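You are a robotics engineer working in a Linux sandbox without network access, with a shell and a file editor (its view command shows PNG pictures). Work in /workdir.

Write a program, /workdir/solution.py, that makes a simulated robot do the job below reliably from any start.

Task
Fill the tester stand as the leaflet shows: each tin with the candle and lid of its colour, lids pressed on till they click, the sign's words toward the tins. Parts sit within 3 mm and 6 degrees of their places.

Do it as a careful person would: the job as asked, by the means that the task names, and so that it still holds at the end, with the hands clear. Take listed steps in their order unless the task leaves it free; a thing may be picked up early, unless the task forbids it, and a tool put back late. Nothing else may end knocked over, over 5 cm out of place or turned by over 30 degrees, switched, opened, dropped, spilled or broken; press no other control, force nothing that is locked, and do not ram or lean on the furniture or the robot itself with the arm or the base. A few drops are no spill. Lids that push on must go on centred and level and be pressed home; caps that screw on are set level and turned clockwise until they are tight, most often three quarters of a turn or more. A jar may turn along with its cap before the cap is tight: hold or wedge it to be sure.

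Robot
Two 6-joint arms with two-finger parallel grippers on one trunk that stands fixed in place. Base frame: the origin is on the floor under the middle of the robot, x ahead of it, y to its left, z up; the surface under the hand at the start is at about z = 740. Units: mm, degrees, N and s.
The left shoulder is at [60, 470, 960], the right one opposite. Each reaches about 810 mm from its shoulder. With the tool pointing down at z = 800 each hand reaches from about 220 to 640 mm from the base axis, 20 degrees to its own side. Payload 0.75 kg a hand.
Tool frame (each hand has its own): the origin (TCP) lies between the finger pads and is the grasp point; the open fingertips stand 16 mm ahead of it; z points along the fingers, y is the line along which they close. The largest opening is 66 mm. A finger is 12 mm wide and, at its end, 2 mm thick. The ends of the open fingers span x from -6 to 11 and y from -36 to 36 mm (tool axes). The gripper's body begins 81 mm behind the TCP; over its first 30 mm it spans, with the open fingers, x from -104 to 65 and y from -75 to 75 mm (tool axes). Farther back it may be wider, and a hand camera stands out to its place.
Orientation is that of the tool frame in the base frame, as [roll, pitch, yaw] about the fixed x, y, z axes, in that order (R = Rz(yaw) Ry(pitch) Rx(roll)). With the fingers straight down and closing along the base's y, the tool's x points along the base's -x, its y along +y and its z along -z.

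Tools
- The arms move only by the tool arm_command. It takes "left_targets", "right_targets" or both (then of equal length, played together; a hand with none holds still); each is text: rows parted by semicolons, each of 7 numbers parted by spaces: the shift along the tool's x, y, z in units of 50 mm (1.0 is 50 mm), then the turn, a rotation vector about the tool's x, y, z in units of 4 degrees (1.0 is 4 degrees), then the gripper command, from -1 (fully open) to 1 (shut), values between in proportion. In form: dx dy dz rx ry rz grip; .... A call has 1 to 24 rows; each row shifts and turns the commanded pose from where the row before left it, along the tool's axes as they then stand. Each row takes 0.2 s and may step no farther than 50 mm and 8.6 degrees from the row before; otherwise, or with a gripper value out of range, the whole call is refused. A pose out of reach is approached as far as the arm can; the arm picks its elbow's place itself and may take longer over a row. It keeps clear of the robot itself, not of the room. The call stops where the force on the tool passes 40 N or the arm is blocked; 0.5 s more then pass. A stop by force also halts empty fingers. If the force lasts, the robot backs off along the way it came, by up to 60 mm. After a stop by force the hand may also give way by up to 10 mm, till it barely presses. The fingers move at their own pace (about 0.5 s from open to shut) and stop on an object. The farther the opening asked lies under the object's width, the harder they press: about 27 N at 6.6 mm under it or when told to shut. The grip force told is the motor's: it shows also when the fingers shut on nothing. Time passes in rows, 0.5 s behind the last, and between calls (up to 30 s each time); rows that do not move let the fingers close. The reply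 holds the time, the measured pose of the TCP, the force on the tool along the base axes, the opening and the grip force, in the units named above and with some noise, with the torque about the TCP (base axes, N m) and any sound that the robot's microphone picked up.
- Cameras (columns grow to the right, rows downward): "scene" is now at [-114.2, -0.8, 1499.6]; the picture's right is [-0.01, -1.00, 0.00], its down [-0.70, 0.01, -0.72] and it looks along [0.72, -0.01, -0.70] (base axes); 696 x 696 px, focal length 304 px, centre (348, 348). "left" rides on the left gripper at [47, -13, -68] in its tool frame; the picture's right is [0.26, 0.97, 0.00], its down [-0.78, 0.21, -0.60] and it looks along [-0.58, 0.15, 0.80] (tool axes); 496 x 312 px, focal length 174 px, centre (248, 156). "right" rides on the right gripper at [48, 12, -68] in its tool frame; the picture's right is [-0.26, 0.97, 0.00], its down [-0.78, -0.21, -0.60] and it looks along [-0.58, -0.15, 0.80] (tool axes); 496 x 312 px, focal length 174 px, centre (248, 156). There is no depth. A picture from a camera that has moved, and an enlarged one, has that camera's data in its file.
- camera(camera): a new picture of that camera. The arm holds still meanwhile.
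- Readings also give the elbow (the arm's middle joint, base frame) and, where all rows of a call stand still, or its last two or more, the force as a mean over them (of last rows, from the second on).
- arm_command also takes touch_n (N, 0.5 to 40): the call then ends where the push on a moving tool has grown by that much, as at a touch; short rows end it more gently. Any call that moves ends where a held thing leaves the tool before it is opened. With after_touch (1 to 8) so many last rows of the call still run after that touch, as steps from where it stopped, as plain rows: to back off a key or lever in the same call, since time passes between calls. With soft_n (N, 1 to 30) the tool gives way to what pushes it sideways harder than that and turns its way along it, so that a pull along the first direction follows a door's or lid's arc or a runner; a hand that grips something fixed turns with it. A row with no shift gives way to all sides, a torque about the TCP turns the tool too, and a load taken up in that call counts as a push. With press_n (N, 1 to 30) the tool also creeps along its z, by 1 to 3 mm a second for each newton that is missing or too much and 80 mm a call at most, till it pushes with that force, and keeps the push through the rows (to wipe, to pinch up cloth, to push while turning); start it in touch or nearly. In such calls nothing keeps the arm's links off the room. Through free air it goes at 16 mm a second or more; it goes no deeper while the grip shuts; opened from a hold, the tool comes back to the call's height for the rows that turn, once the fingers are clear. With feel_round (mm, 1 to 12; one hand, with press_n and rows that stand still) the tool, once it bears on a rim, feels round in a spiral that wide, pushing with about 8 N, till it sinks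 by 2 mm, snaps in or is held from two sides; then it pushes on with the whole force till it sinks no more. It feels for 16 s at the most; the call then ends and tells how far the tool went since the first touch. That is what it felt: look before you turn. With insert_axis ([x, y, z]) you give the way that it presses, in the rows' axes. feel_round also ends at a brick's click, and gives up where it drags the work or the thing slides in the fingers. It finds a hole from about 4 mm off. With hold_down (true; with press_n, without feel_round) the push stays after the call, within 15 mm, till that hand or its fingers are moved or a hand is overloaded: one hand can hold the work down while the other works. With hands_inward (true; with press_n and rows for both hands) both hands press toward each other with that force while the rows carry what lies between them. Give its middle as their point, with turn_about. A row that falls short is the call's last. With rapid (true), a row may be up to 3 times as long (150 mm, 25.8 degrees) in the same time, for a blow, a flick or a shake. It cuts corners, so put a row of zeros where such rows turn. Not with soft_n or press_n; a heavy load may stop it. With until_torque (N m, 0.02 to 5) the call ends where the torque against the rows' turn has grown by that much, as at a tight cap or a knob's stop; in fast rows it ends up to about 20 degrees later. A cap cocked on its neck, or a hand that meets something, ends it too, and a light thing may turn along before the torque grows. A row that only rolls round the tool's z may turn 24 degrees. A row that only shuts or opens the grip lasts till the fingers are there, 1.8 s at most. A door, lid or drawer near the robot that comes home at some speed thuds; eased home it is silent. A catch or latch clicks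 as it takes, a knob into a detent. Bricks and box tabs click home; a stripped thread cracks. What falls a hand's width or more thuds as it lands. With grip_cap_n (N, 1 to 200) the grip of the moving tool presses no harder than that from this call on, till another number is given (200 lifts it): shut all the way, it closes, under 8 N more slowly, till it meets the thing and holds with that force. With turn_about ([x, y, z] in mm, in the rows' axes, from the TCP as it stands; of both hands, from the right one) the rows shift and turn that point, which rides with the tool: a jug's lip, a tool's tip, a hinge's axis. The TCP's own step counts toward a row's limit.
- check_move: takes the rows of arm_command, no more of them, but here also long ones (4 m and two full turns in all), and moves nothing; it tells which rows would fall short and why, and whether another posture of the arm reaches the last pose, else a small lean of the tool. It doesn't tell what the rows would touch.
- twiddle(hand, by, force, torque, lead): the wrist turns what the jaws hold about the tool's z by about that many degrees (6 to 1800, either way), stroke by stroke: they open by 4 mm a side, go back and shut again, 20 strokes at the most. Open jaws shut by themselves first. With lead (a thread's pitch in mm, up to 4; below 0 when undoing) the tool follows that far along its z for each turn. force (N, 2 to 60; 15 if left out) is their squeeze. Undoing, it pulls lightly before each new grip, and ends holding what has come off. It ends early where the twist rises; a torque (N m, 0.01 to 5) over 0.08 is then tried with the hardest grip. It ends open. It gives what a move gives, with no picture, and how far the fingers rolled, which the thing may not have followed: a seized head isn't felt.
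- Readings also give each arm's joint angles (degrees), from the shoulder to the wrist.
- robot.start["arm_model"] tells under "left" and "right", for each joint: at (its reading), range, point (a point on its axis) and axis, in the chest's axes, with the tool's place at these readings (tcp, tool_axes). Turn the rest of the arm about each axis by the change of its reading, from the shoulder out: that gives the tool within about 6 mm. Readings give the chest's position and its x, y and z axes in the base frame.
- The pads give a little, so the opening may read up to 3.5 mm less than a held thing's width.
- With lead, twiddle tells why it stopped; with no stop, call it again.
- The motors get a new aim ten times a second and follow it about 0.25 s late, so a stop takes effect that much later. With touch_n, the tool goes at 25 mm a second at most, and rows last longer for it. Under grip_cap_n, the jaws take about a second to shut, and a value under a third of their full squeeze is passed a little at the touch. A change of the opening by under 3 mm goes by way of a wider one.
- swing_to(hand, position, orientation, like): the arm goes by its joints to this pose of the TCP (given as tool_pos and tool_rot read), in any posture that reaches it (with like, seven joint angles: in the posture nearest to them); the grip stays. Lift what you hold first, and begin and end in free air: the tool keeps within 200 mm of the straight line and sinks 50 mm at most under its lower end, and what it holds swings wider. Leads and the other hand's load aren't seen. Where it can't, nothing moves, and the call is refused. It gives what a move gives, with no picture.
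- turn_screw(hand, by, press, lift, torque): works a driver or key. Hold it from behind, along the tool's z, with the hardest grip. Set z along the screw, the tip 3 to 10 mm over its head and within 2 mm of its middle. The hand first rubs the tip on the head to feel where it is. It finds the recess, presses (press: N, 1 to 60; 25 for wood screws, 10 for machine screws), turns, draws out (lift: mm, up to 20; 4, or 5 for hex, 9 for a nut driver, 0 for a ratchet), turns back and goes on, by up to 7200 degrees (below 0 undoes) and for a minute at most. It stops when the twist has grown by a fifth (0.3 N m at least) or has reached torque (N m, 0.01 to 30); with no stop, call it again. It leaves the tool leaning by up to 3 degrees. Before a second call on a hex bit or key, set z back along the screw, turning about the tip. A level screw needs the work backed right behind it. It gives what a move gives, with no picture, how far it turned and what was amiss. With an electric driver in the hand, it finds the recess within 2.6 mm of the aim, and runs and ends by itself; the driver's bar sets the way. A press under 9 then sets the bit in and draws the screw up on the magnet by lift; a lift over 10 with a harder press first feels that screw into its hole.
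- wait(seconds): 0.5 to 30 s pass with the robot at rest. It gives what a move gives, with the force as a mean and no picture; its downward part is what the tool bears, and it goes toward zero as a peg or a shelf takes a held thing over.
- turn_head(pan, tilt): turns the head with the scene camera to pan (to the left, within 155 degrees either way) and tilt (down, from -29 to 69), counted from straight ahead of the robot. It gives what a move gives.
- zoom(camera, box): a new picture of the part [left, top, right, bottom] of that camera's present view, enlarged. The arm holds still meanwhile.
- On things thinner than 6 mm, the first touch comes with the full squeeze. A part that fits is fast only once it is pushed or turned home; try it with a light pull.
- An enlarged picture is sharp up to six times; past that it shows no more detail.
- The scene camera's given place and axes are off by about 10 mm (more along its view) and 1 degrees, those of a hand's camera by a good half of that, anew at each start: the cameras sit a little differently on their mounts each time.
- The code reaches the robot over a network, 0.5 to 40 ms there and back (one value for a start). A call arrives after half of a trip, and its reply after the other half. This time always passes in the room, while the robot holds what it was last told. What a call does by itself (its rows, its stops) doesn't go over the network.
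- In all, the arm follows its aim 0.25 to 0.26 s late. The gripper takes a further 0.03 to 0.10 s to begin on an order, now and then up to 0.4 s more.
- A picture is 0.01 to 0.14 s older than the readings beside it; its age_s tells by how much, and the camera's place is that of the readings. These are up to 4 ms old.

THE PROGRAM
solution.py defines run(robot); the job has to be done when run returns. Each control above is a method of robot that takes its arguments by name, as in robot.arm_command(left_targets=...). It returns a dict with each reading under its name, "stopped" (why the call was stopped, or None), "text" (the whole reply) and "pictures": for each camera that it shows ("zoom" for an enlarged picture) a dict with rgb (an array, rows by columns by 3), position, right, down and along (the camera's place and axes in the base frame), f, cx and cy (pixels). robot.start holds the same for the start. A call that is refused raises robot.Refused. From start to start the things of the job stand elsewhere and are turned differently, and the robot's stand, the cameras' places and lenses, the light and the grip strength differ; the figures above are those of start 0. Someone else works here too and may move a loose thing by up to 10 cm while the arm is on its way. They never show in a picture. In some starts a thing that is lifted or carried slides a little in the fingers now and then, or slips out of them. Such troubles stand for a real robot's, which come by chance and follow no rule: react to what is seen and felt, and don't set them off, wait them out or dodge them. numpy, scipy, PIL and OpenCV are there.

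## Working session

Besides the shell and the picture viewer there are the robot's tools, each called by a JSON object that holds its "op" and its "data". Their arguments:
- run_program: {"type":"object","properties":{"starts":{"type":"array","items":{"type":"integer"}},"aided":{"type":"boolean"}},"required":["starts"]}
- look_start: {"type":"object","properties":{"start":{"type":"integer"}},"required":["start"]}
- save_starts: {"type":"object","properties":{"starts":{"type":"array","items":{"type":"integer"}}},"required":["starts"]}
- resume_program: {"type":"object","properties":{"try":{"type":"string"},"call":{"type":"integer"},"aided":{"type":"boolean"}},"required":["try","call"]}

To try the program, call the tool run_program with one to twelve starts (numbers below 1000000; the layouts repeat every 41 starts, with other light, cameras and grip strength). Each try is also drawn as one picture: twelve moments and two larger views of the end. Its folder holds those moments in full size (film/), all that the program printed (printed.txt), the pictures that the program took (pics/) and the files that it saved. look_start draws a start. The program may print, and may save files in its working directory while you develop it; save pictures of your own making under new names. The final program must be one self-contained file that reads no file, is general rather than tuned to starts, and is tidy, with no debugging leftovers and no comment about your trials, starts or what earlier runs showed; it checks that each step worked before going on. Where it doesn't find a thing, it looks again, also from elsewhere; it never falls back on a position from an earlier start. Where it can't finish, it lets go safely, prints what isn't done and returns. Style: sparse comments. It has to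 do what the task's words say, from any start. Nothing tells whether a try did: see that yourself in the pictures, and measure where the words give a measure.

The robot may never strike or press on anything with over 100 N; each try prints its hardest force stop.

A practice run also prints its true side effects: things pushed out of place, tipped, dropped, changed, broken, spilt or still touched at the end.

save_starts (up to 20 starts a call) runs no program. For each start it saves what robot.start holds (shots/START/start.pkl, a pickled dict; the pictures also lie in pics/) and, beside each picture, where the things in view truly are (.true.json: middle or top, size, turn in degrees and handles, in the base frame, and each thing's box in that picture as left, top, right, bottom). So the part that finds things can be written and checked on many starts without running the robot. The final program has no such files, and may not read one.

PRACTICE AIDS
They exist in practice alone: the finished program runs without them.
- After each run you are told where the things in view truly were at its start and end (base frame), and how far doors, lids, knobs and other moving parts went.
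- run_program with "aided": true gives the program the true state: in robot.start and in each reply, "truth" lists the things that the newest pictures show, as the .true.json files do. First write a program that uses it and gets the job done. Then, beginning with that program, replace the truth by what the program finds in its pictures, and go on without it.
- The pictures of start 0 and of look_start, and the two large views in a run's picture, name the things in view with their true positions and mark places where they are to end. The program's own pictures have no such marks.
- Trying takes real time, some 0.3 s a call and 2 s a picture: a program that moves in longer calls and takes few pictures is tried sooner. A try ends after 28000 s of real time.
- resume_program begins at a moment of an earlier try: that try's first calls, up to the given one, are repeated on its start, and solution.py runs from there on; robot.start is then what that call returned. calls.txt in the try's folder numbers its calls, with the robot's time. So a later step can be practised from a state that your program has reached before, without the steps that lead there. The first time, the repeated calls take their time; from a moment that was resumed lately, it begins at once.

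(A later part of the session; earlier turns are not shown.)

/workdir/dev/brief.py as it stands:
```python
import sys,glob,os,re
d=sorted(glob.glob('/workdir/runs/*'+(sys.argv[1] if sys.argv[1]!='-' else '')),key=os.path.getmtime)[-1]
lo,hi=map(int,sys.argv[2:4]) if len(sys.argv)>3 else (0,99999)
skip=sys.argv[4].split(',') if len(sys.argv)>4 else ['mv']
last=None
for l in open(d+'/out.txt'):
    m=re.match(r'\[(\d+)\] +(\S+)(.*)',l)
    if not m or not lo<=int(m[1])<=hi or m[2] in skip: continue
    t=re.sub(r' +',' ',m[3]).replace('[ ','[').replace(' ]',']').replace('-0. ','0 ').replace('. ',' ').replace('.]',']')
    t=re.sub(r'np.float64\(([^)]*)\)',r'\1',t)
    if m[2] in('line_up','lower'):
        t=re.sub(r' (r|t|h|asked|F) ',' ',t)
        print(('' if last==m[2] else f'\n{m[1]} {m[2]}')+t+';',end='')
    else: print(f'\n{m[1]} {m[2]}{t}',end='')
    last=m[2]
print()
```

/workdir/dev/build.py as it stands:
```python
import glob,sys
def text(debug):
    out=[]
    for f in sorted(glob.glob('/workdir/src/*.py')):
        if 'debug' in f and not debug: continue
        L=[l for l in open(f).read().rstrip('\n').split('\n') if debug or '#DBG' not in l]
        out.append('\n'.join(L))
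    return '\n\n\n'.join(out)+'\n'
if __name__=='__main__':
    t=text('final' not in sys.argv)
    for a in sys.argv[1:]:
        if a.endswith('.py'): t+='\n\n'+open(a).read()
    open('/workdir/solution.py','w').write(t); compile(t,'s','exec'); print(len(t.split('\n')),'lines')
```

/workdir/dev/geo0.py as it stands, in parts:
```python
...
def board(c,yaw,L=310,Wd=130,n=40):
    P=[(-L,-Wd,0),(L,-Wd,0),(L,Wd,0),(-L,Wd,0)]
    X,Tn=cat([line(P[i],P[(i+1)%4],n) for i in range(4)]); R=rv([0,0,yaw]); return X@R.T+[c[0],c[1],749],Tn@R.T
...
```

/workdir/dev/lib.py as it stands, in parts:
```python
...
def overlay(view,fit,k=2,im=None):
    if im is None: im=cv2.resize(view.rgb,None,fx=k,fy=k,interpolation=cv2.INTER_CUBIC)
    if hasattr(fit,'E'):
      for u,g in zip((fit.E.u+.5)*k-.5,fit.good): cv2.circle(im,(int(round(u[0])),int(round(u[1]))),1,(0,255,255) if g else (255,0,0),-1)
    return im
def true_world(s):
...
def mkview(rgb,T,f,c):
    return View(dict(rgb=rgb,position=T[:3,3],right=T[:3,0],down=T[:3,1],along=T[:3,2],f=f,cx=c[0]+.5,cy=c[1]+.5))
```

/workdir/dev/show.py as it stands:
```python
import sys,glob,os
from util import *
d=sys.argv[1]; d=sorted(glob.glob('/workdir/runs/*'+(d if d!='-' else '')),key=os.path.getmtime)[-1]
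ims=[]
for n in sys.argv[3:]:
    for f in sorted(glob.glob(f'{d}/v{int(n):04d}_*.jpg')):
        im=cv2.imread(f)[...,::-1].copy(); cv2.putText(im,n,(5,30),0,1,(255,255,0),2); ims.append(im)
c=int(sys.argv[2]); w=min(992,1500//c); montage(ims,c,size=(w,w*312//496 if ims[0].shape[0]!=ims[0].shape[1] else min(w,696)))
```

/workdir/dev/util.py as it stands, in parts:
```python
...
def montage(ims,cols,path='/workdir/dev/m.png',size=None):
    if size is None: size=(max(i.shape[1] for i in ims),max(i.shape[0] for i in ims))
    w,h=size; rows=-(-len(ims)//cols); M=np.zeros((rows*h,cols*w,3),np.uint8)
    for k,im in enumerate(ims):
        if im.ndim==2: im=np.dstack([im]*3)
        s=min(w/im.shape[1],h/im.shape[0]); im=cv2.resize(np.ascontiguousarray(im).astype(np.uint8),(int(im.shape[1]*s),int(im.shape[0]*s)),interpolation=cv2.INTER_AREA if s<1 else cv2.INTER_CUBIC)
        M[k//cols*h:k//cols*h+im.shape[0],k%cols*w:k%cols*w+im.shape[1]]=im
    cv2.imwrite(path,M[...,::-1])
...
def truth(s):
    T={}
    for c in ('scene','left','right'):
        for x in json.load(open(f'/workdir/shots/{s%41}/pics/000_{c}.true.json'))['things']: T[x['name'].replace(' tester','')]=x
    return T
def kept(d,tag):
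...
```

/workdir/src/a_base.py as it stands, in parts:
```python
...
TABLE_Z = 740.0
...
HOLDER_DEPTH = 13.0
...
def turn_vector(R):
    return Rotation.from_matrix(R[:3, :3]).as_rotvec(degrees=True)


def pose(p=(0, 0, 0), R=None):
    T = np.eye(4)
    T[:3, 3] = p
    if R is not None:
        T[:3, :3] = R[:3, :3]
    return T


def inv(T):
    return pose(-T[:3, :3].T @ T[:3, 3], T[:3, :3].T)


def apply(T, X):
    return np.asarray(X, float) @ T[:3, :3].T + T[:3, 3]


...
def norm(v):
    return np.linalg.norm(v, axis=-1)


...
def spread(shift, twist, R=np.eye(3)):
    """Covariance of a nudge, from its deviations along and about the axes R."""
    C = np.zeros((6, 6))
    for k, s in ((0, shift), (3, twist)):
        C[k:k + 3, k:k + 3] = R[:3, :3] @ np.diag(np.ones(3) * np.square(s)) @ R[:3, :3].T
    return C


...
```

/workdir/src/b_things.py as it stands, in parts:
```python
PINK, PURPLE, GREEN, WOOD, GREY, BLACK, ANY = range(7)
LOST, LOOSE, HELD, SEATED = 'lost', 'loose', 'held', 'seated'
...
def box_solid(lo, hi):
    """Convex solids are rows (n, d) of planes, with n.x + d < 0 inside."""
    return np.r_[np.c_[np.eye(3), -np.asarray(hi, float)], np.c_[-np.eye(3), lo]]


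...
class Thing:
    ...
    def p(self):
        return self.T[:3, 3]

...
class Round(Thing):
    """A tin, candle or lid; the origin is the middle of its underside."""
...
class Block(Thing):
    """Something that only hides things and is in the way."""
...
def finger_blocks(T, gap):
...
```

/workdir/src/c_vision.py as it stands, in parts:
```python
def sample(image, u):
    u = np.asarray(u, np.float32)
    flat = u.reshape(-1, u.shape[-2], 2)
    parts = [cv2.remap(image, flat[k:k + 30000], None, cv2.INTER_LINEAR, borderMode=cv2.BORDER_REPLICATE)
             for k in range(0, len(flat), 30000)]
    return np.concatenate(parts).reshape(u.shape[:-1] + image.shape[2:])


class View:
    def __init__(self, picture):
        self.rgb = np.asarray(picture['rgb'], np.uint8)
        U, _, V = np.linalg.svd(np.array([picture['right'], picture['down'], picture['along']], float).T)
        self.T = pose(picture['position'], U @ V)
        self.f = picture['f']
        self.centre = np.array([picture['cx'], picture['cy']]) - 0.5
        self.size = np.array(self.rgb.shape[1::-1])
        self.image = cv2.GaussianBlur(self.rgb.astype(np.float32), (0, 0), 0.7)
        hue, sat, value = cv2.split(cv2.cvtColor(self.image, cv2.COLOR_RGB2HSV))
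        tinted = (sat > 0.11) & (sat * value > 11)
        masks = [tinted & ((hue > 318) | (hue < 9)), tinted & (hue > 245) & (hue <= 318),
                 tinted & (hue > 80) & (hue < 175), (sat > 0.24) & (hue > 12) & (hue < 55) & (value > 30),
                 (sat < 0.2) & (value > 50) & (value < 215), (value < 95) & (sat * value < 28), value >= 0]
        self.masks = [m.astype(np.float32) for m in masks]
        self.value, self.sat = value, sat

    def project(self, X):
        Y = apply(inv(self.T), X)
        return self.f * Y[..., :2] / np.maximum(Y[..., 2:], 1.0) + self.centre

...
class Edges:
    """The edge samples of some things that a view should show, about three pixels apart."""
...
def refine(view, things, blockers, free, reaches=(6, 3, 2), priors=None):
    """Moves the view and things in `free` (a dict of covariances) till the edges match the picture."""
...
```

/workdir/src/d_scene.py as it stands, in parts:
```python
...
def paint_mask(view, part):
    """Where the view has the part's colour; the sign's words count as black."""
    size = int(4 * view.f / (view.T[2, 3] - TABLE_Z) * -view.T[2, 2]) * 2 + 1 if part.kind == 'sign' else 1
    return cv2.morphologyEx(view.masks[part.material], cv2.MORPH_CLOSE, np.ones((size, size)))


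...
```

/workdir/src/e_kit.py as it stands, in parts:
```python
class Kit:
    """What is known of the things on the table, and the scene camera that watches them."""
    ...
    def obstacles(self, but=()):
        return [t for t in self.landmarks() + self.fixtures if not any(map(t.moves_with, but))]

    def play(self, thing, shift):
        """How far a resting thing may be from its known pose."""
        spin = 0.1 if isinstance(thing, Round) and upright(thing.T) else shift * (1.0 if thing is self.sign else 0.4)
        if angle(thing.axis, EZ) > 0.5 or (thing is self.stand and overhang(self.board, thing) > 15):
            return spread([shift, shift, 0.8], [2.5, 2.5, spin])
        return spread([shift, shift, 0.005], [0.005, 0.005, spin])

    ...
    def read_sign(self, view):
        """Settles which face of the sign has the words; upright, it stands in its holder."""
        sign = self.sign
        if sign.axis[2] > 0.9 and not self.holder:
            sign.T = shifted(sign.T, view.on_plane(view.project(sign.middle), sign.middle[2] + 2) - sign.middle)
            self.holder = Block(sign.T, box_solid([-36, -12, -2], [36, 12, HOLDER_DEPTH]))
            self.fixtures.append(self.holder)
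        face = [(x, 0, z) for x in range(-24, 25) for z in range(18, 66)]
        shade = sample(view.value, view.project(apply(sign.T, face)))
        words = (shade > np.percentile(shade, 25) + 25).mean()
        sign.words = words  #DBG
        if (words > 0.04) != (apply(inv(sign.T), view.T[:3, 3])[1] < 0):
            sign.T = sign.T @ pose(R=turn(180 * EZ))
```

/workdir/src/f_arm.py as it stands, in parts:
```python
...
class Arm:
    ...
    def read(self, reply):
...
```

View /workdir/dev/m.png

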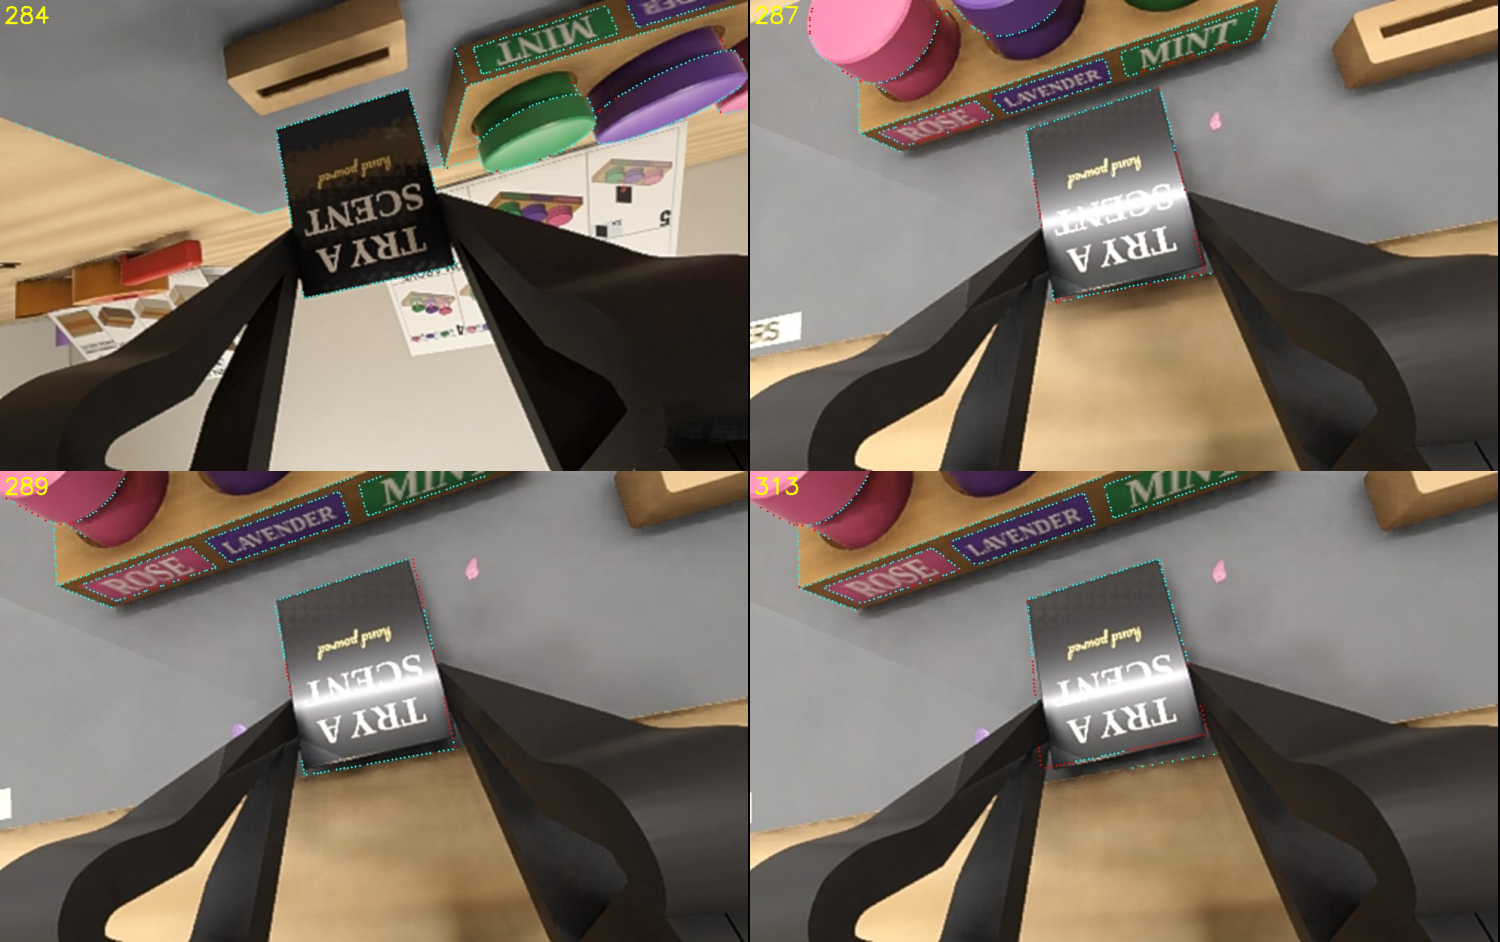

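```bash
cd /workdir; cat dev/t13.py dev/lib.py; grep -h " held " runs/025_start{0,3,20}/out.txt | sed 's/np.float64//g; s/  */ /g' | awk '{print}' | cut -c1-130 | shuf -n 40 --random-source=solution.py
```

```text
from lib import *
import time,sys
class R: start=pickle.load(open('/workdir/shots/3/start.pkl','rb'))
def true_kit(s):
    K=Kit.__new__(Kit); W=true_world(s); TR=truth(s); K.board,K.stand,K.sign=W[:3]
    K.rounds={}
    for k in SIZES:
        for c in COLOURS:
            b=TR[c+' '+k]; p=Round(k,c,pose(b['centre'])); H=list(resting_poses(p,K.board)); p.T=H[-1 if b['tilt']>3 else 0][0]; K.rounds[k,c]=p
    K.parts=[*K.rounds.values(),K.sign]
    for p in K.parts: p.state=LOOSE
    K.holder=Block(K.sign.T, box_solid([-36, -12, -2], [36, 12, 14])); K.fixtures=[K.holder]
    return K
if __name__=='__main__':
  H=[Hand(R,'left'),Hand(R,'right')]
  for s in map(int,sys.argv[1:]) if sys.argv[1:] else range(31):
    K=true_kit(s); out=[]; t0=time.time()
    for p in K.parts:
        goal,entry=K.place_of(p); o=''
        try:
            for i in range(3):
                P=Planner(K,H,p); h,a,b,place=P.first_leg(); place=goal if place is None else place; p.T=place
                o+=h.side[0].upper()+'%d'%round(angle(a[:3,2],-EZ))+('w' if p.kind=='sign' and width_across(p,a)>20 else '')+('(%.0f)'%P.total if i==0 else '')
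                if place is goal: break
        except Setback: o='FAIL'; p.T=goal
        K.mark(p,SEATED,goal); out.append(o)
    print(s,' '.join(out),'%.0fs'%(time.time()-t0))
from util import *
import build
open('/workdir/dev/_all.py','w').write(build.text(True))
from _all import *
def overlay(view,fit,k=2,im=None):
    if im is None: im=cv2.resize(view.rgb,None,fx=k,fy=k,interpolation=cv2.INTER_CUBIC)
    if hasattr(fit,'E'):
      for u,g in zip((fit.E.u+.5)*k-.5,fit.good): cv2.circle(im,(int(round(u[0])),int(round(u[1]))),1,(0,255,255) if g else (255,0,0),-1)
    return im
def true_world(s):
    T=truth(s); out=[]
    b=T['grey kit board']; out.append(Board(pose([*b['centre'][:2],749],turn([0,0,b['yaw']]))))
    b=T['tester stand']; out.append(Stand(pose([*b['centre'][:2],749],turn([0,0,b['yaw']]))))
    b=T['scent sign']; out.append(Sign(pose([*b['centre'][:2],751],turn([0,0,b['yaw']]))))
    for c in COLOURS:
        for k in SIZES:
            b=T[c+' '+k]
            if not b['tilt']: out.append(Round(k,c,pose([*b['centre'][:2],b['foot_top_z'][0]])))
    return out
def mkview(rgb,T,f,c):
    return View(dict(rgb=rgb,position=T[:3,3],right=T[:3,0],down=T[:3,1],along=T[:3,2],f=f,cx=c[0]+.5,cy=c[1]+.5))
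[249] held [-0.2 0.1 0.6 -0. -0.1 0.4] [(0.89), (0.85)] loose [-0.4 -0. 1.1 -0.3 -0.5 0.1]
[132] held [ 0.1 -0.2 0.1 0. 0.3 -0.1] [(0.82), (0.78)] loose [ 0.1 -0.2 0.1 0.1 0.3 -0. ]
[172] held [-0.2 0.1 -0.3 -0. 0.1 0.2] [(0.73), (0.69)] loose [-0.2 0.2 -0.3 -0.2 0.1 0.1]
[275] held [ 0.1 -0. 0.2 0.1 0.6 -0.3] [(0.75), (0.71)] loose [ 0.2 0. 0.1 0.4 0.8 -0.1]
[217] held [ 0. -0. 0. 0. 0.2 -0.2] [(0.77), (0.75)] loose [ 0. -0. 0. 0.2 0.2 -0. ]
[90] held [ 0. -0.1 0.1 -0. 0.2 0.1] [(0.65), (0.6), (0.51)] loose [ 0.1 -0.1 0.1 -0.1 0.4 0.1]
[208] held [-0.1 0. 0.2 -0. -0.4 0. ] [(0.91), (0.86)] loose [-0.2 0. 0.4 -0.1 -0.6 0. ]
[147] held [ 0.3 -0.1 -0.4 0. 0.1 -0. ] [(0.65), (0.61), (0.51)] loose [ 0.3 -0.1 -0.5 -0. 0.1 0. ]
[221] held [-0.3 -0. -0.8 0. -0.6 -0.1] [(0.9), (0.86)] loose [-0.3 -0. -0.9 0.1 -0.6 -0. ]
[88] held [ 0.1 -0.1 0.2 0. 0.1 -0.2] [(0.83), (0.79)] loose [ 0.2 -0.1 0.3 0.2 0.3 -0.1]
[32] held [ 0. 0. 0.1 -0. 0.1 0. ] [(0.9), (0.86)] loose [ 0. 0. 0.1 -0. 0.1 0. ]
[25] held [ 0.2 -0. -0.2 -0. -0. 0.1] [(0.75), (0.71)] loose [ 0.2 -0. -0.2 -0.1 0. 0. ]
[303] held [ 0.2 0.1 0.2 0.1 0. -0.1] [(0.72), (0.65)] loose [ 0.2 -0.1 1.2 0.1 0.2 -0. ]
[334] held [-0.1 -0.1 -0.2 -0.2 0.6 -0.3] [(0.96), (0.91)] loose [-0.1 0. -0.3 -1.1 0.5 -0.6]
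[204] held [-0.5 0.1 -0.7 -0. -1.1 0. ] [(0.93), (0.89)] loose [-0.5 0.1 -0.6 -0.1 -1.3 0. ]
[357] held [ 0.1 -0.3 -0. -0.1 -0.5 -0.1] [(0.91), (0.87)] loose [-0.1 -0.2 -0.3 -0.3 -0. -0. ]
[251] held [-0.1 0. 0.2 0. -0.7 -0. ] [(0.9), (0.88)] loose [-0.2 -0. 0.4 0. -0.9 -0. ]
[325] held [ 0. 0. 0. -0.2 -0.2 0.3] [(0.92), (0.89)] loose [ 0. 0. -0. -1.1 -0.2 0.1]
[215] held [ 0.3 -0. -0.3 0.1 -0.4 -0.4] [(0.77), (0.73)] loose [ 0.3 -0.1 -0.3 0.5 -0.4 -0.1]
[106] held [-0.4 0.3 0.3 -0.2 -0.3 0.3] [(0.87), (0.82)] loose [-0.4 0.5 0.4 -0.5 -0.3 0. ]
[333] held [-0.2 -0.3 0. 0.2 0.6 -0.2] [(0.82), (0.81)] loose [ 2. -0.3 1.5 0.4 0.6 -0. ]
[219] held [ 0.1 -0. -0.1 0. 0.1 -0.1] [(0.81), (0.77)] loose [ 0.1 -0. -0.1 0.1 0.1 -0. ]
[243] held [ 0. -0. -0. 0. 0.1 -0. ] [(0.82), (0.79)] loose [ 0. -0. -0. 0. 0.1 -0. ]
[174] held [ 0.3 -0.2 0.2 -0. 0. 0. ] [(0.81), (0.77)] loose [ 0.3 -0.2 0.3 -0. 0. 0. ]
[85] held [-0.6 0.2 -0. -0. -0.3 0.2] [(0.7), (0.69)] loose [-0.8 0.2 -0.2 -0.2 -1. 0.2]
[309] held [-0. -0. 0.2 -0. 0.1 0.1] [(0.7), (0.68), (0.57)] loose [-0.1 -0. 0.3 -0.3 0. 0. ]
[116] held [ 0.2 0.1 0. -0. 1. 0.4] [(0.91), (0.85)] loose [ 0.2 0.1 0.1 -0.3 1.1 0.1]
[335] held [ 0. -0.1 0. 0.1 0.1 0.1] [(0.79), (0.77)] loose [ 2.2 -0. 1.4 0.2 -0.2 0.2]
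[136] held [ 0.2 0.1 -0.2 -0. 0.1 0.1] [(0.85), (0.8)] loose [ 0.2 0.2 -0.2 -0.1 0.2 0. ]
[342] !! {'stopped': 'stopped in row 2 (right hand): it sank and bears again, or is held from two sides; the commanded pose is now
[305] held [-0. 0.1 0.1 -0. 0.1 -0.3] [(0.69), (0.66), (0.55)] loose [ 0. 0.1 1.1 -0.1 0.3 -0.3]
[55] held [ 1.8 -0. 1.6 -0.1 -2.4 0.7] [(0.37), (0.36), (0.31)] loose [ 1.4 -0.1 2.3 -0.5 -2.5 0.2]
[191] held [ 0. 0. -0.1 -0. -0. 0.1] [(0.82), (0.78)] loose [ 0. 0. -0.1 -0.1 -0. 0. ]
[23] held [ 0.7 0. -0.1 0.1 0.5 -0.2] [(0.92), (0.88)] loose [ 0.7 -0. -0.2 0.2 0.6 -0. ]
[237] held [-0.5 0. -0.3 -0. -0.6 0.2] [(0.82), (0.79)] loose [-0.5 0. -0.3 -0.2 -0.7 0.1]
[96] held [ 0.1 0. -0. 0. 0.1 -0.1] [(0.81), (0.77)] loose [ 0.1 -0. -0.1 0.1 0.1 -0. ]
[118] held [ 0.1 -0.3 0.1 0. 0.3 -0.3] [(0.79), (0.74)] loose [ 0.1 -0.4 0.2 0.2 0.3 -0. ]
[92] held [-0.8 0.1 -0.2 0.1 -0.1 -0.3] [(0.74), (0.7)] loose [-0.9 0. -0.3 0.3 -0.1 -0.1]
[30] held [-0. 0. -0.1 -0. -0.2 0.2] [(0.9), (0.86)] loose [-0. 0. -0.1 -0.1 -0.2 0. ]
[118] held [ 0.2 -0.1 0.1 0. 0.3 -0.1] [(0.9), (0.87)] loose [ 0.2 -0.1 0.1 0.1 0.3 -0.1]
```

```bash
cd /workdir/dev; cat > stat.py <<'E'
import sys,glob,re
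for d in sorted(glob.glob(f'/workdir/runs/{sys.argv[1]}*'),key=lambda s:int(s.split('start')[1])):
    out=[]; chk=[]; like=[]
    for l in open(d+'/out.txt'):
        l=l.replace('np.float64','')
        m=re.match(r'\[(\d+)\] +(\S+)(.*)',l)
        if not m: continue
        n,k,t=m.groups(); G=[[float(v) for v in re.findall(r'-?\d+\.?\d*',g)] for g in re.findall(r'\[(.*?)\]',t)]
        f=lambda g:' '.join('%g'%v for v in g)
        if k in('SETBACK','PRESS','SCOUT','gone','FLIP','NOTE'): out.append(f'{n} {k}{t[:60]}')
        if k=='found' and int(n)>4: out.append(f'{n} found{t}')
        if k=='PUT' and 'False' in t: out.append(f'{n} relay{t[:-6]}')
        if k=='felt': out.append(f'{n} felt %.1f %.1f h%.1f'%(*G[0][:2],float(t.split()[-1])))
        if k=='held' and (max(G[1])<0.5 or max(map(abs,G[0]))>2.5): out.append(f'{n} held[{f(G[0])}]{max(G[1])}')
        if k=='inspect' and max(G[1])<0.55: out.append(f'{n} inspect{t.split("[")[0]}{max(G[1])}')
        if k=='look' and float(t.split(']')[1].split()[1])<0.55: out.append(f'{n} look {t.split("]")[1].split()[:2]}')
        if k=='CHECK':
            chk.append(G[0])
            if 'False' in t or G[0][0]>2 or abs(G[0][1])>(4 if 'candle' in t else 1.3) or G[0][2]>3: out.append(f'{n} CHECK{t}')
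        if k=='like': like+=[float(v) for v in t.split() if float(v)>=0]
    o=[]
    for x in out:
        if not o or o[-1].split(' ',1)[1]!=x.split(' ',1)[1]: o.append(x)
    print(d.split('/')[-1],n,'calls; like',sorted(like)[:3],'|',re.sub(' +',' ','; '.join(o[:int(sys.argv[2]) if sys.argv[2:] else 25])))
E
mv stat.py st.py; python3 st.py 025 12
```

```text
025_start0 376 calls; like [0.49, 0.51, 0.53] | 13 inspect pink tin 0.03; 13 SETBACK the pink tin is no longer where it was; 16 found pink tin 0.8 [480. 104. 767.] 0; 45 SCOUT purple tin; 56 inspect purple tin 0.2; 56 CHECK purple tin False [0. 0. 0.]; 63 found purple tin 0.63 [356. -96. 763.] 11; 106 relay green tin; 187 relay purple candle
025_start3 353 calls; like [0.49, 0.52, 0.53] | 92 relay green tin; 196 relay green candle; 306 held[1 -0.1 4.2 0.4 -4.5 -0]0.67; 347 felt 1.6 -3.3 h-1.6; 350 CHECK sign True [ 1.5 -1.6 0.7]
025_start20 348 calls; like [0.54, 0.55, 0.6] | 49 inspect purple tin 0.46; 52 held[-0.1 0.4 -0.4 -0 0.2 0.5]0.48; 55 held[1.8 -0 1.6 -0.1 -2.4 0.7]0.37; 57 held[-0.1 0 0.2 -0 -0.1 0.1]0.36; 70 inspect purple tin 0.51; 97 felt 2.5 -1.6 h-0.1; 134 inspect purple candle 0.52; 139 inspect purple candle 0.44; 142 held[-0.9 0.1 -0.7 -0 -0.5 0.3]0.48; 270 look ['0', '0.0']; 300 relay sign; 311 felt 0.0 -2.1 h-0.6
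025_start24 585 calls; like [0.51, 0.53, 0.53] | 25 held[2.7 0.4 3.6 -0.2 0.6 0]0.8; 31 felt 1.1 0.5 h-4.4; 80 look ['0', '0.0']; 112 held[0.7 0.1 2.7 -0.2 0.3 0.3]0.92; 284 relay sign; 325 held[-0.1 -0.1 1.5 1.7 2.9 0.1]0.62; 335 SETBACK the sign does not go in; 339 SETBACK no hand can take the sign to its place; 359 relay sign; 362 held[1.1 1.1 11.7 -1 -6.7 0.1]0.82; 372 felt 2.0 -1.3 h-0.3; 394 relay sign
```

```bash
cd /workdir/dev; python3 show.py 025_start20 2 49 55 139 270; python3 brief.py 025_start20 268 271 mv,line_up| cut -c1-200; python3 brief.py 025_start24 79 81 mv,line_up| cut -c1-200; python3 brief.py 025_start0 0 5 mv | cut -c1-200; ls ../runs/025_start0/v00{0,1,4}*
```

```text
268 gripped 55.2 [0.19 0 0.75]
270 held [-0.3 0.1 -0.4 0 0.2 -0.4] [0.76, 0.73] loose [-0.2 0.1 -0.8 0.4 0.3 -0.2]
270 look r [0 0 0 0 0 -0] 0 0.0
270 PUT green lid True

80 held [-0.5 0.2 -0.2 0.1 0.4 -0.4] [0.68, 0.64, 0.57] loose [-0.5 0.1 -0.2 0.3 0.4 -0.1]
80 look l [0 0 0 0 0 0] 0 0.0
80 PUT green tin True

4 find_stand [0.85, 0.85, 0.71, 0.71, 0.85]
4 found green candle 0.91 [439 -110 761] 0
4 found purple lid 0.9 [636 -260 755] 0
4 found purple candle 0.88 [546 180 761] 0
4 found pink lid 0.88 [381 -232 755] 0
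4 found pink candle 0.87 [403 3 761] 0
4 found green lid 0.86 [615 -420 751] 10
4 found green tin 0.81 [442 175 767] 0
4 found pink tin 0.74 [569 93 767] 0
4 found sign 0.51 [470 -258 784] 0
5 survey board:0.97/291(0.1) stand:0.95/298(0.3) pink tin:0.85/49(0.2) green tin:0.88/55(0.1) pink candle:0.98/49(0.0) purple candle:0.95/44(0.2) green candle:0.96/47(0.1) pink lid:0.92/39(0.2) purple
5 like 0.82 0.95 0.88 0.94 0.91 0.93 0.93 0.92 0.82
../runs/025_start0/v0005_s.jpg
../runs/025_start0/v0007_l.jpg
../runs/025_start0/v0009_l.jpg
../runs/025_start0/v0011_l.jpg
../runs/025_start0/v0013_l.jpg
../runs/025_start0/v0016_s.jpg
../runs/025_start0/v0018_l.jpg
../runs/025_start0/v0044_l.jpg
../runs/025_start0/v0045_s.jpg
../runs/025_start0/v0048_s.jpg
```

View /workdir/dev/m.png

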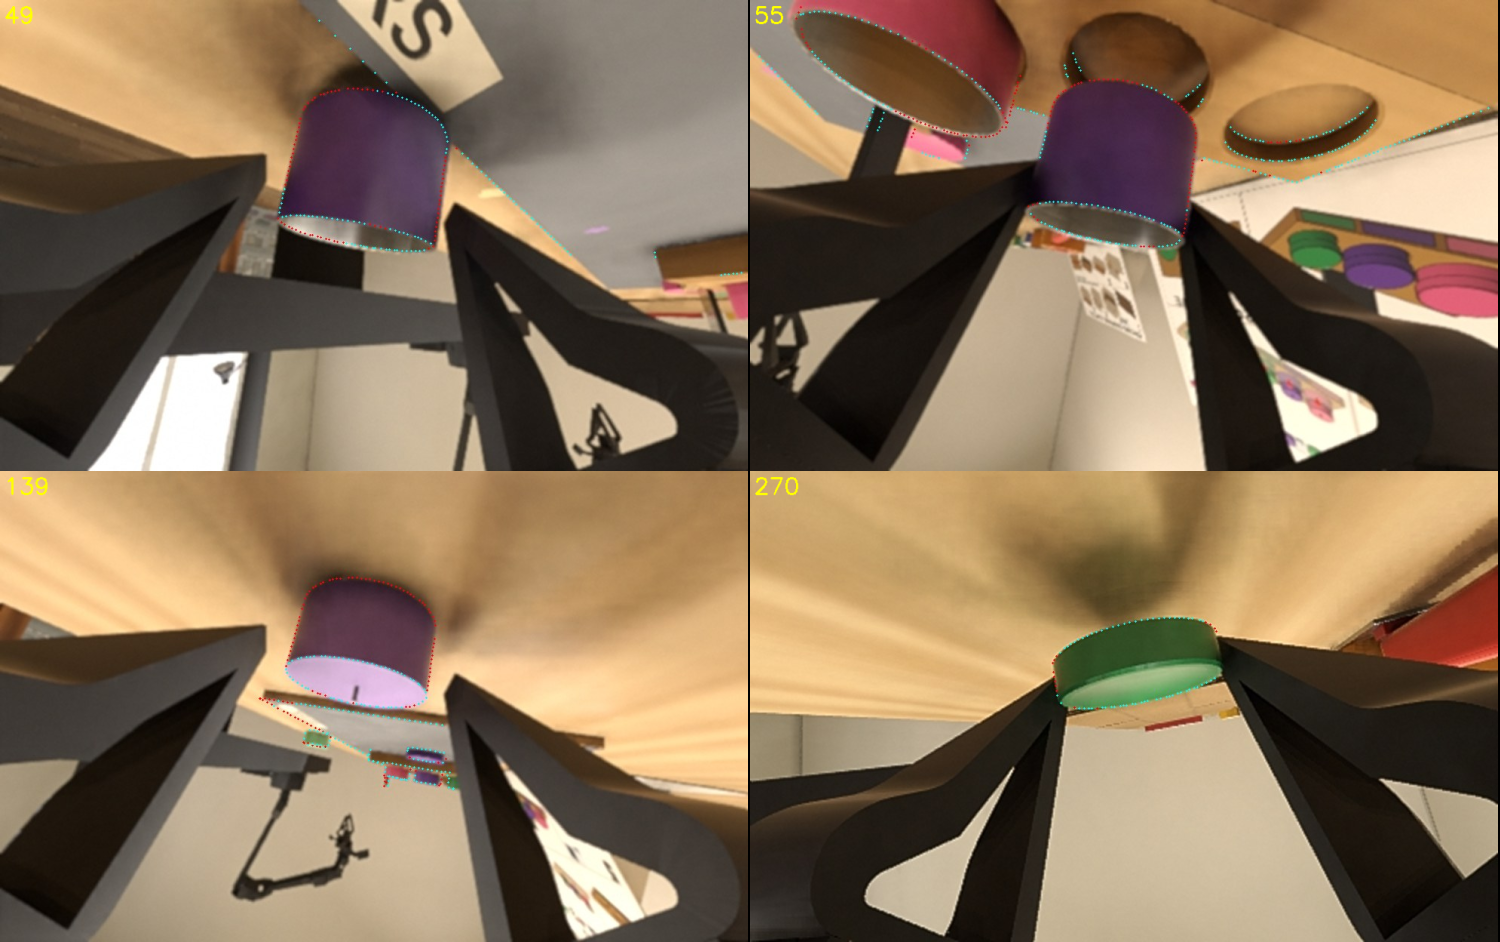

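```bash
cd /workdir/dev; cat > t18.py <<'E'
from lib import *
H={}
for tag in ('held','inspect'):
  for n,rgb,T,f,c,kind,colour,_,P,tool,gap,S in kept('025*',tag)+kept('018*',tag)+kept('017*',tag):
    if kind=='sign': continue
    v=mkview(rgb,T,f,c); p=Round(kind,colour,P); E=Edges(v,[p],finger_blocks(pose() if tag=='held' else tool,gap))
    if tag=='inspect' and _!='loose': continue
    k=E.outline
    if k.sum()<10: continue
    hsv=cv2.cvtColor(sample(v.image,(E.u-2.2*E.normal)[k])[None],cv2.COLOR_RGB2HSV)[0]
    H.setdefault((colour,kind),[]).append(hsv)
for k,h in sorted(H.items()):
    h=np.vstack(h); hue=np.where((h[:,0]<150)&(k[0]!='green'),h[:,0]+360,h[:,0])
    print(k,len(h),np.percentile(hue,[1,5,25,50,75,90,95,99]).round(),'sat',np.percentile(h[:,1],[1,5,25]).round(2),'chroma',np.percentile(h[:,1]*h[:,2],[1,5,25]).round())
im=cv2.imread('../runs/025_start0/v0005_s.jpg')[...,::-1]
montage([im[230:470,130:570]],1,size=(1100,600))
E
python3 t18.py; ls ../runs/025_start0/pics | head -8
```

```text
('green', 'candle') 3381 [ 55.  70. 100. 115. 120. 124. 129. 138.] sat [0.21 0.23 0.26] chroma [13. 19. 33.]
('green', 'lid') 2979 [ 60.  82. 110. 124. 129. 132. 133. 136.] sat [0.27 0.31 0.4 ] chroma [17. 23. 35.]
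('green', 'tin') 5599 [ 37.  57.  94. 113. 125. 131. 134. 157.] sat [0.03 0.15 0.37] chroma [ 4.  9. 22.]
('pink', 'candle') 3111 [342. 347. 350. 354. 362. 368. 371. 376.] sat [0.21 0.25 0.31] chroma [33. 38. 56.]
('pink', 'lid') 2970 [340. 342. 344. 347. 351. 359. 363. 371.] sat [0.3  0.36 0.45] chroma [29. 38. 71.]
('pink', 'tin') 3946 [340. 344. 349. 353. 359. 366. 381. 436.] sat [0.01 0.18 0.49] chroma [ 1. 14. 54.]
('purple', 'candle') 3674 [259. 270. 277. 284. 316. 342. 353. 369.] sat [0.13 0.17 0.26] chroma [12. 18. 28.]
('purple', 'lid') 2840 [265. 267. 272. 275. 284. 300. 319. 369.] sat [0.21 0.28 0.37] chroma [ 9. 12. 24.]
('purple', 'tin') 3690 [262. 268. 277. 295. 327. 354. 378. 395.] sat [0.07 0.17 0.31] chroma [ 5. 10. 20.]
000_left.json
000_left.png
000_right.json
000_right.png
000_scene.json
000_scene.png
003_scene.json
003_scene.png
```

View /workdir/dev/m.png

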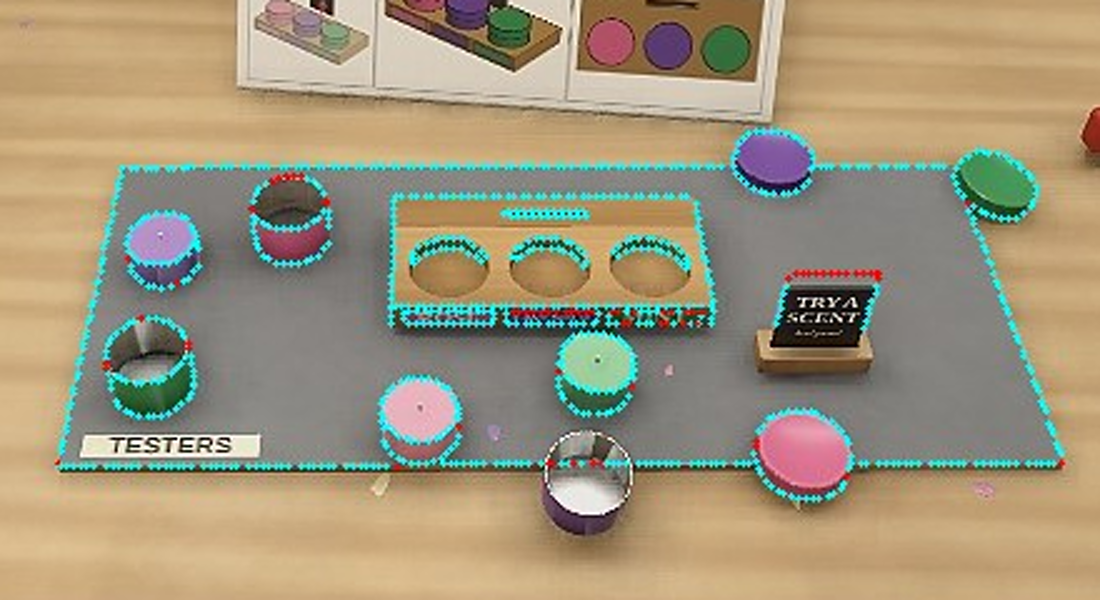

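```bash
cd /workdir; cat > dev/ed.py <<'E'
def sub(f,a,b):
    f='/workdir/src/'+f; t=open(f).read(); assert t.count(a)==1,(f,a,t.count(a))
    open(f,'w').write(t.replace(a,b))
E
cd dev; python3 - <<'E'
from ed import sub
sub('c_vision.py','''        masks = [tinted & ((hue > 318) | (hue < 9)), tinted & (hue > 245) & (hue <= 318),
                 tinted & (hue > 80) & (hue < 175), (sat > 0.24) & (hue > 12) & (hue < 55) & (value > 30),
                 (sat < 0.2) & (value > 50) & (value < 215), (value < 95) & (sat * value < 28), value >= 0]
''','''        self.pure = [tinted & ((hue - lo) % 360 < hi - lo) for lo, hi in PURE_HUES]
        masks = [tinted & ((hue - lo) % 360 < hi - lo) for lo, hi in WARM_HUES]
        masks += [(sat > 0.24) & (hue > 12) & (hue < 55) & (value > 30), (sat < 0.2) & (value > 50) & (value < 215),
                  (value < 95) & (sat * value < 28), value >= 0]
''')
sub('c_vision.py','''def sample(image, u):''','''PURE_HUES = ((322, 369), (245, 322), (80, 175))
WARM_HUES = ((318, 376), (245, 374), (56, 175))  # light from the wood tints the parts' sides


def sample(image, u):''')
sub('d_scene.py','''    size = int(4 * view.f / (view.T[2, 3] - TABLE_Z) * -view.T[2, 2]) * 2 + 1 if part.kind == 'sign' else 1
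    return cv2.morphologyEx(view.masks[part.material], cv2.MORPH_CLOSE, np.ones((size, size)))
''','''    kernel = np.ones((int(3.3 * view.f / (view.T[2, 3] - TABLE_Z)) * 2 + 1,) * 2)
    if part.kind == 'sign':
        return cv2.morphologyEx(view.masks[BLACK], cv2.MORPH_CLOSE, kernel)
    pure = cv2.medianBlur(view.pure[part.material].astype(np.uint8), 3)
    return view.masks[part.material] * cv2.dilate(pure, kernel, iterations=2)
''')
sub('e_kit.py','''            self.holder = Block(sign.T, box_solid([-36, -12, -2], [36, 12, HOLDER_DEPTH]))
            self.fixtures.append(self.holder)
''','''            for reaches in ((8, 5), (5, 3, 2), ()):
                self.holder = Block(sign.T, box_solid([-36, -12, -2], [36, 12, HOLDER_DEPTH]))
                if reaches:
                    refine(view, [sign], [self.holder], {sign: self.play(sign, 8)}, reaches)
            self.fixtures.append(self.holder)
''')
sub('e_kit.py','''            for reaches in ((8, 5), (5, 3, 2), ()):
                self.holder = Block(sign.T, box_solid([-36, -12, -2], [36, 12, HOLDER_DEPTH]))
                if reaches:
                    refine(view, [sign], [self.holder], {sign: self.play(sign, 8)}, reaches)
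''','''            self.holder = Block(sign.T, box_solid([-36, -12, -2], [36, 12, HOLDER_DEPTH]))
            for reaches in ((9, 6), (5, 3, 2)):
                refine(view, [sign], [self.holder], {sign: self.play(sign, 8)}, reaches)
                self.holder.T = sign.T
''')
E
cat t11.py t12.py | head -40; for d in ../runs/*; do ls $d/pics/*zoom.png 2>/dev/null | head -1; done | tr '\n' ' ' | sed 's/..\/runs\///g; s/pics\///g'
```

```text
from lib import *
ims=[]
for s in (16,28,13):
    P=pickle.load(open(f'../runs/008_start{s}/scene.pkl','rb'))
    v=View(P[1]); T0=v.T; board=find_board(v); TR=truth(s); W=true_world(s); G=W[0].T@inv(board.T)
    for c in COLOURS:
        p=Round('tin',c,pose(apply(inv(G),TR[c+' tin']['centre'])-18*EZ))
        p.T,cov=list(resting_poses(p,board))[-1]
        for w in [v]+[min([View(x) for x in P[2:]],key=lambda w:norm(w.project(p.p)-348))]:
            w.T=v.T; T=p.T
            fit=refine(w,[p],[],{p:cov},(4,3,2)); u=w.project(p.middle).astype(int); h=int(45*w.f/900); k=240//(2*h)
            print(s,c,offset(p.T,T),fit.share[p].round(2),likeness(w,p,w.masks[p.material],[]).round(2)); p.T=T
            ims.append(overlay(w,fit,k)[(u[1]-h)*k:(u[1]+h)*k,(u[0]-h)*k:(u[0]+h)*k])
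montage(ims,6,size=(230,230))
from lib import *
L=pickle.load(open('../runs/015_start5/log.pkl','rb'))[:135]
C=np.array([forward(l[1])[0][:3,:3] for l in L]);Q=np.array([forward(l[2])[0][:3,:3] for l in L])
def svd(R): U,_,V=np.linalg.svd(R); return U@V
def gs(R,i,j):
    a=unit(R[...,i]); b=unit(R[...,j]-a*(a*R[...,j]).sum(1,keepdims=True)); M=np.zeros_like(R); M[...,i]=a; M[...,j]=b; k=3-i-j; M[...,k]=np.cross(M[...,(k+1)%3],M[...,(k+2)%3]); return M
F={'svd':lambda R:svd(R.round(2)),'quat':lambda R:Rotation.from_quat(Rotation.from_matrix(R).as_quat().round(2)).as_matrix(),
'rotvec':lambda R:Rotation.from_rotvec(Rotation.from_matrix(R).as_rotvec().round(2)).as_matrix(),'gs20':lambda R:gs(R.round(2),2,0),'gs01':lambda R:gs(R.round(2),0,1)}
for n,f in F.items():
    best=[]
    for x in np.random.uniform(-.7,.7,(4000,3)):
        M=np.swapaxes(f(turn(x)@C),1,2)@Q; e=np.degrees(np.c_[M[:,2,1],M[:,0,2],M[:,1,0]]); best.append((np.abs(np.diff(e,axis=0)).mean(),*x))
    best=np.array(sorted(best)); print(n,best[:3]*[10,1,1,1],np.median(best[:,0]))
003_start0/006_zoom.png 004_start19/005_zoom.png 004_start2/005_zoom.png 004_start5/005_zoom.png 008_start11/004_zoom.png 008_start13/004_zoom.png 008_start16/004_zoom.png 008_start23/004_zoom.png 008_start28/004_zoom.png 008_start7/004_zoom.png 014_start5/004_zoom.png 017_start5/004_zoom.png 018_start2/004_zoom.png 018_start3/004_zoom.png 019_start2/004_zoom.png 019_start20/004_zoom.png 019_start24/004_zoom.png 019_start3/004_zoom.png 020_start3/004_zoom.png 025_start0/004_zoom.png 025_start20/004_zoom.png 025_start24/004_zoom.png 025_start3/004_zoom.png 
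```

```bash
cd /workdir/dev; cat ../runs/025_start0/pics/004_zoom.json | head -c 500; echo; cat >> lib.py <<'E'
def picture(path):
    j=json.load(open(path[:-4]+'.json')); j['rgb']=cv2.imread(path)[...,::-1].copy(); return j
E
cat > t19.py <<'E'
from lib import *
import sys,time
class R:
    def __init__(s,d): s.d=d
    def camera(s,camera): return {'pictures':{'scene':picture(s.d+'/pics/003_scene.png')}}
    def zoom(s,camera,box): return {'pictures':{'zoom':picture(s.d+'/pics/004_zoom.png')}}
if __name__=='__main__':
  seen=set()
  for d in sorted(glob.glob('../runs/'+(sys.argv[1] if sys.argv[1:] else '')+'*'))[::-1]:
    s=int(d.split('start')[1])
    if s in seen or not os.path.exists(d+'/pics/004_zoom.png'): continue
    seen.add(s); K=Kit(R(d)); TR=truth(s); G=true_world(s)[0].T@inv(K.board.T)
    print(d[8:],' '.join('LOST' if p.state==LOST else '%.2f/%.0f'%(p.merit,norm(apply(G,p.middle)-TR[p.name if p.colour else 'scent sign']['centre'])) for p in K.parts),'yaw %.0f'%turn_vector(inv(K.board.T)@K.sign.T)[2])
E
python3 t19.py
```

```text
{"position": [-114.3, -0.8, 1499.6], "right": [-0.0086, -1.0, 0.0], "down": [-0.6969, 0.006, -0.7172], "along": [0.7172, -0.0062, -0.6969], "f": 566.4, "cx": 303.3, "cy": 286.6, "age_s": 0.046}
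025_start3 0.68/1 0.70/3 0.83/2 0.94/3 0.88/4 0.93/4 0.97/1 0.88/1 0.75/0 0.49/1 yaw 0
025_start24 0.77/1 0.85/1 0.82/2 0.87/3 0.91/3 0.90/3 0.89/1 0.74/1 0.86/1 0.46/0 yaw 0
025_start20 0.82/2 0.67/1 0.70/2 0.88/4 0.94/3 0.92/3 0.79/1 0.72/1 0.98/2 0.45/1 yaw 1
025_start0 0.74/2 0.60/1 0.84/1 0.86/3 0.88/3 0.90/3 0.88/1 0.94/1 0.88/1 0.51/1 yaw 0
019_start2 0.85/2 0.79/2 0.74/2 0.87/3 0.86/3 0.90/3 0.75/3 0.26/2 0.91/0 0.42/1 yaw 0
017_start5 0.75/2 0.83/1 0.82/1 0.83/3 0.95/4 0.88/3 0.92/1 0.96/1 0.93/1 0.47/0 yaw 0
008_start7 0.73/1 0.72/1 0.73/1 0.88/3 0.96/4 0.85/4 0.83/1 0.73/1 0.93/1 0.49/1 yaw 0
008_start28 0.66/1 0.71/3 0.81/1 0.86/3 0.91/3 0.87/4 0.85/1 0.87/1 0.92/1 0.48/1 yaw 1
008_start23 0.62/2 0.82/3 0.67/2 0.91/4 0.90/4 0.89/3 0.86/1 0.32/2 0.84/1 0.35/2 yaw 0
008_start16 0.76/4 0.85/5 0.88/3 0.81/4 0.93/4 0.83/3 0.84/2 0.78/2 0.89/1 0.54/1 yaw 0
008_start13 0.80/1 0.79/1 0.82/1 0.86/4 0.88/3 0.84/3 0.79/1 0.73/1 0.86/2 0.48/0 yaw 0
008_start11 0.78/2 0.89/1 0.88/2 0.91/4 0.89/3 0.94/3 0.98/1 0.95/1 0.96/1 0.51/0 yaw 0
```

```bash
cd /workdir/dev; cat > t20.py <<'E'
from t19 import *
ims=[]
for d,k in (('019_start2',7),('008_start23',7),('008_start23',9)):
    d='../runs/'+d; K=Kit(R(d)); v=K.zoom(K.board.p,600); p=K.parts[k]; u=v.project(p.middle).astype(int); h=45
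    f=refine(v,[p],K.obstacles([K.board]),{p:spread(.01,.01)},(2,))
    ims+=[overlay(v,f,3)[3*(u[1]-h):3*(u[1]+h),3*(u[0]-h):3*(u[0]+h)],255*paint_mask(v,p)[u[1]-h:u[1]+h,u[0]-h:u[0]+h]]
montage(ims,6,size=(240,240))
E
python3 t20.py
```

```text
(no output)
```

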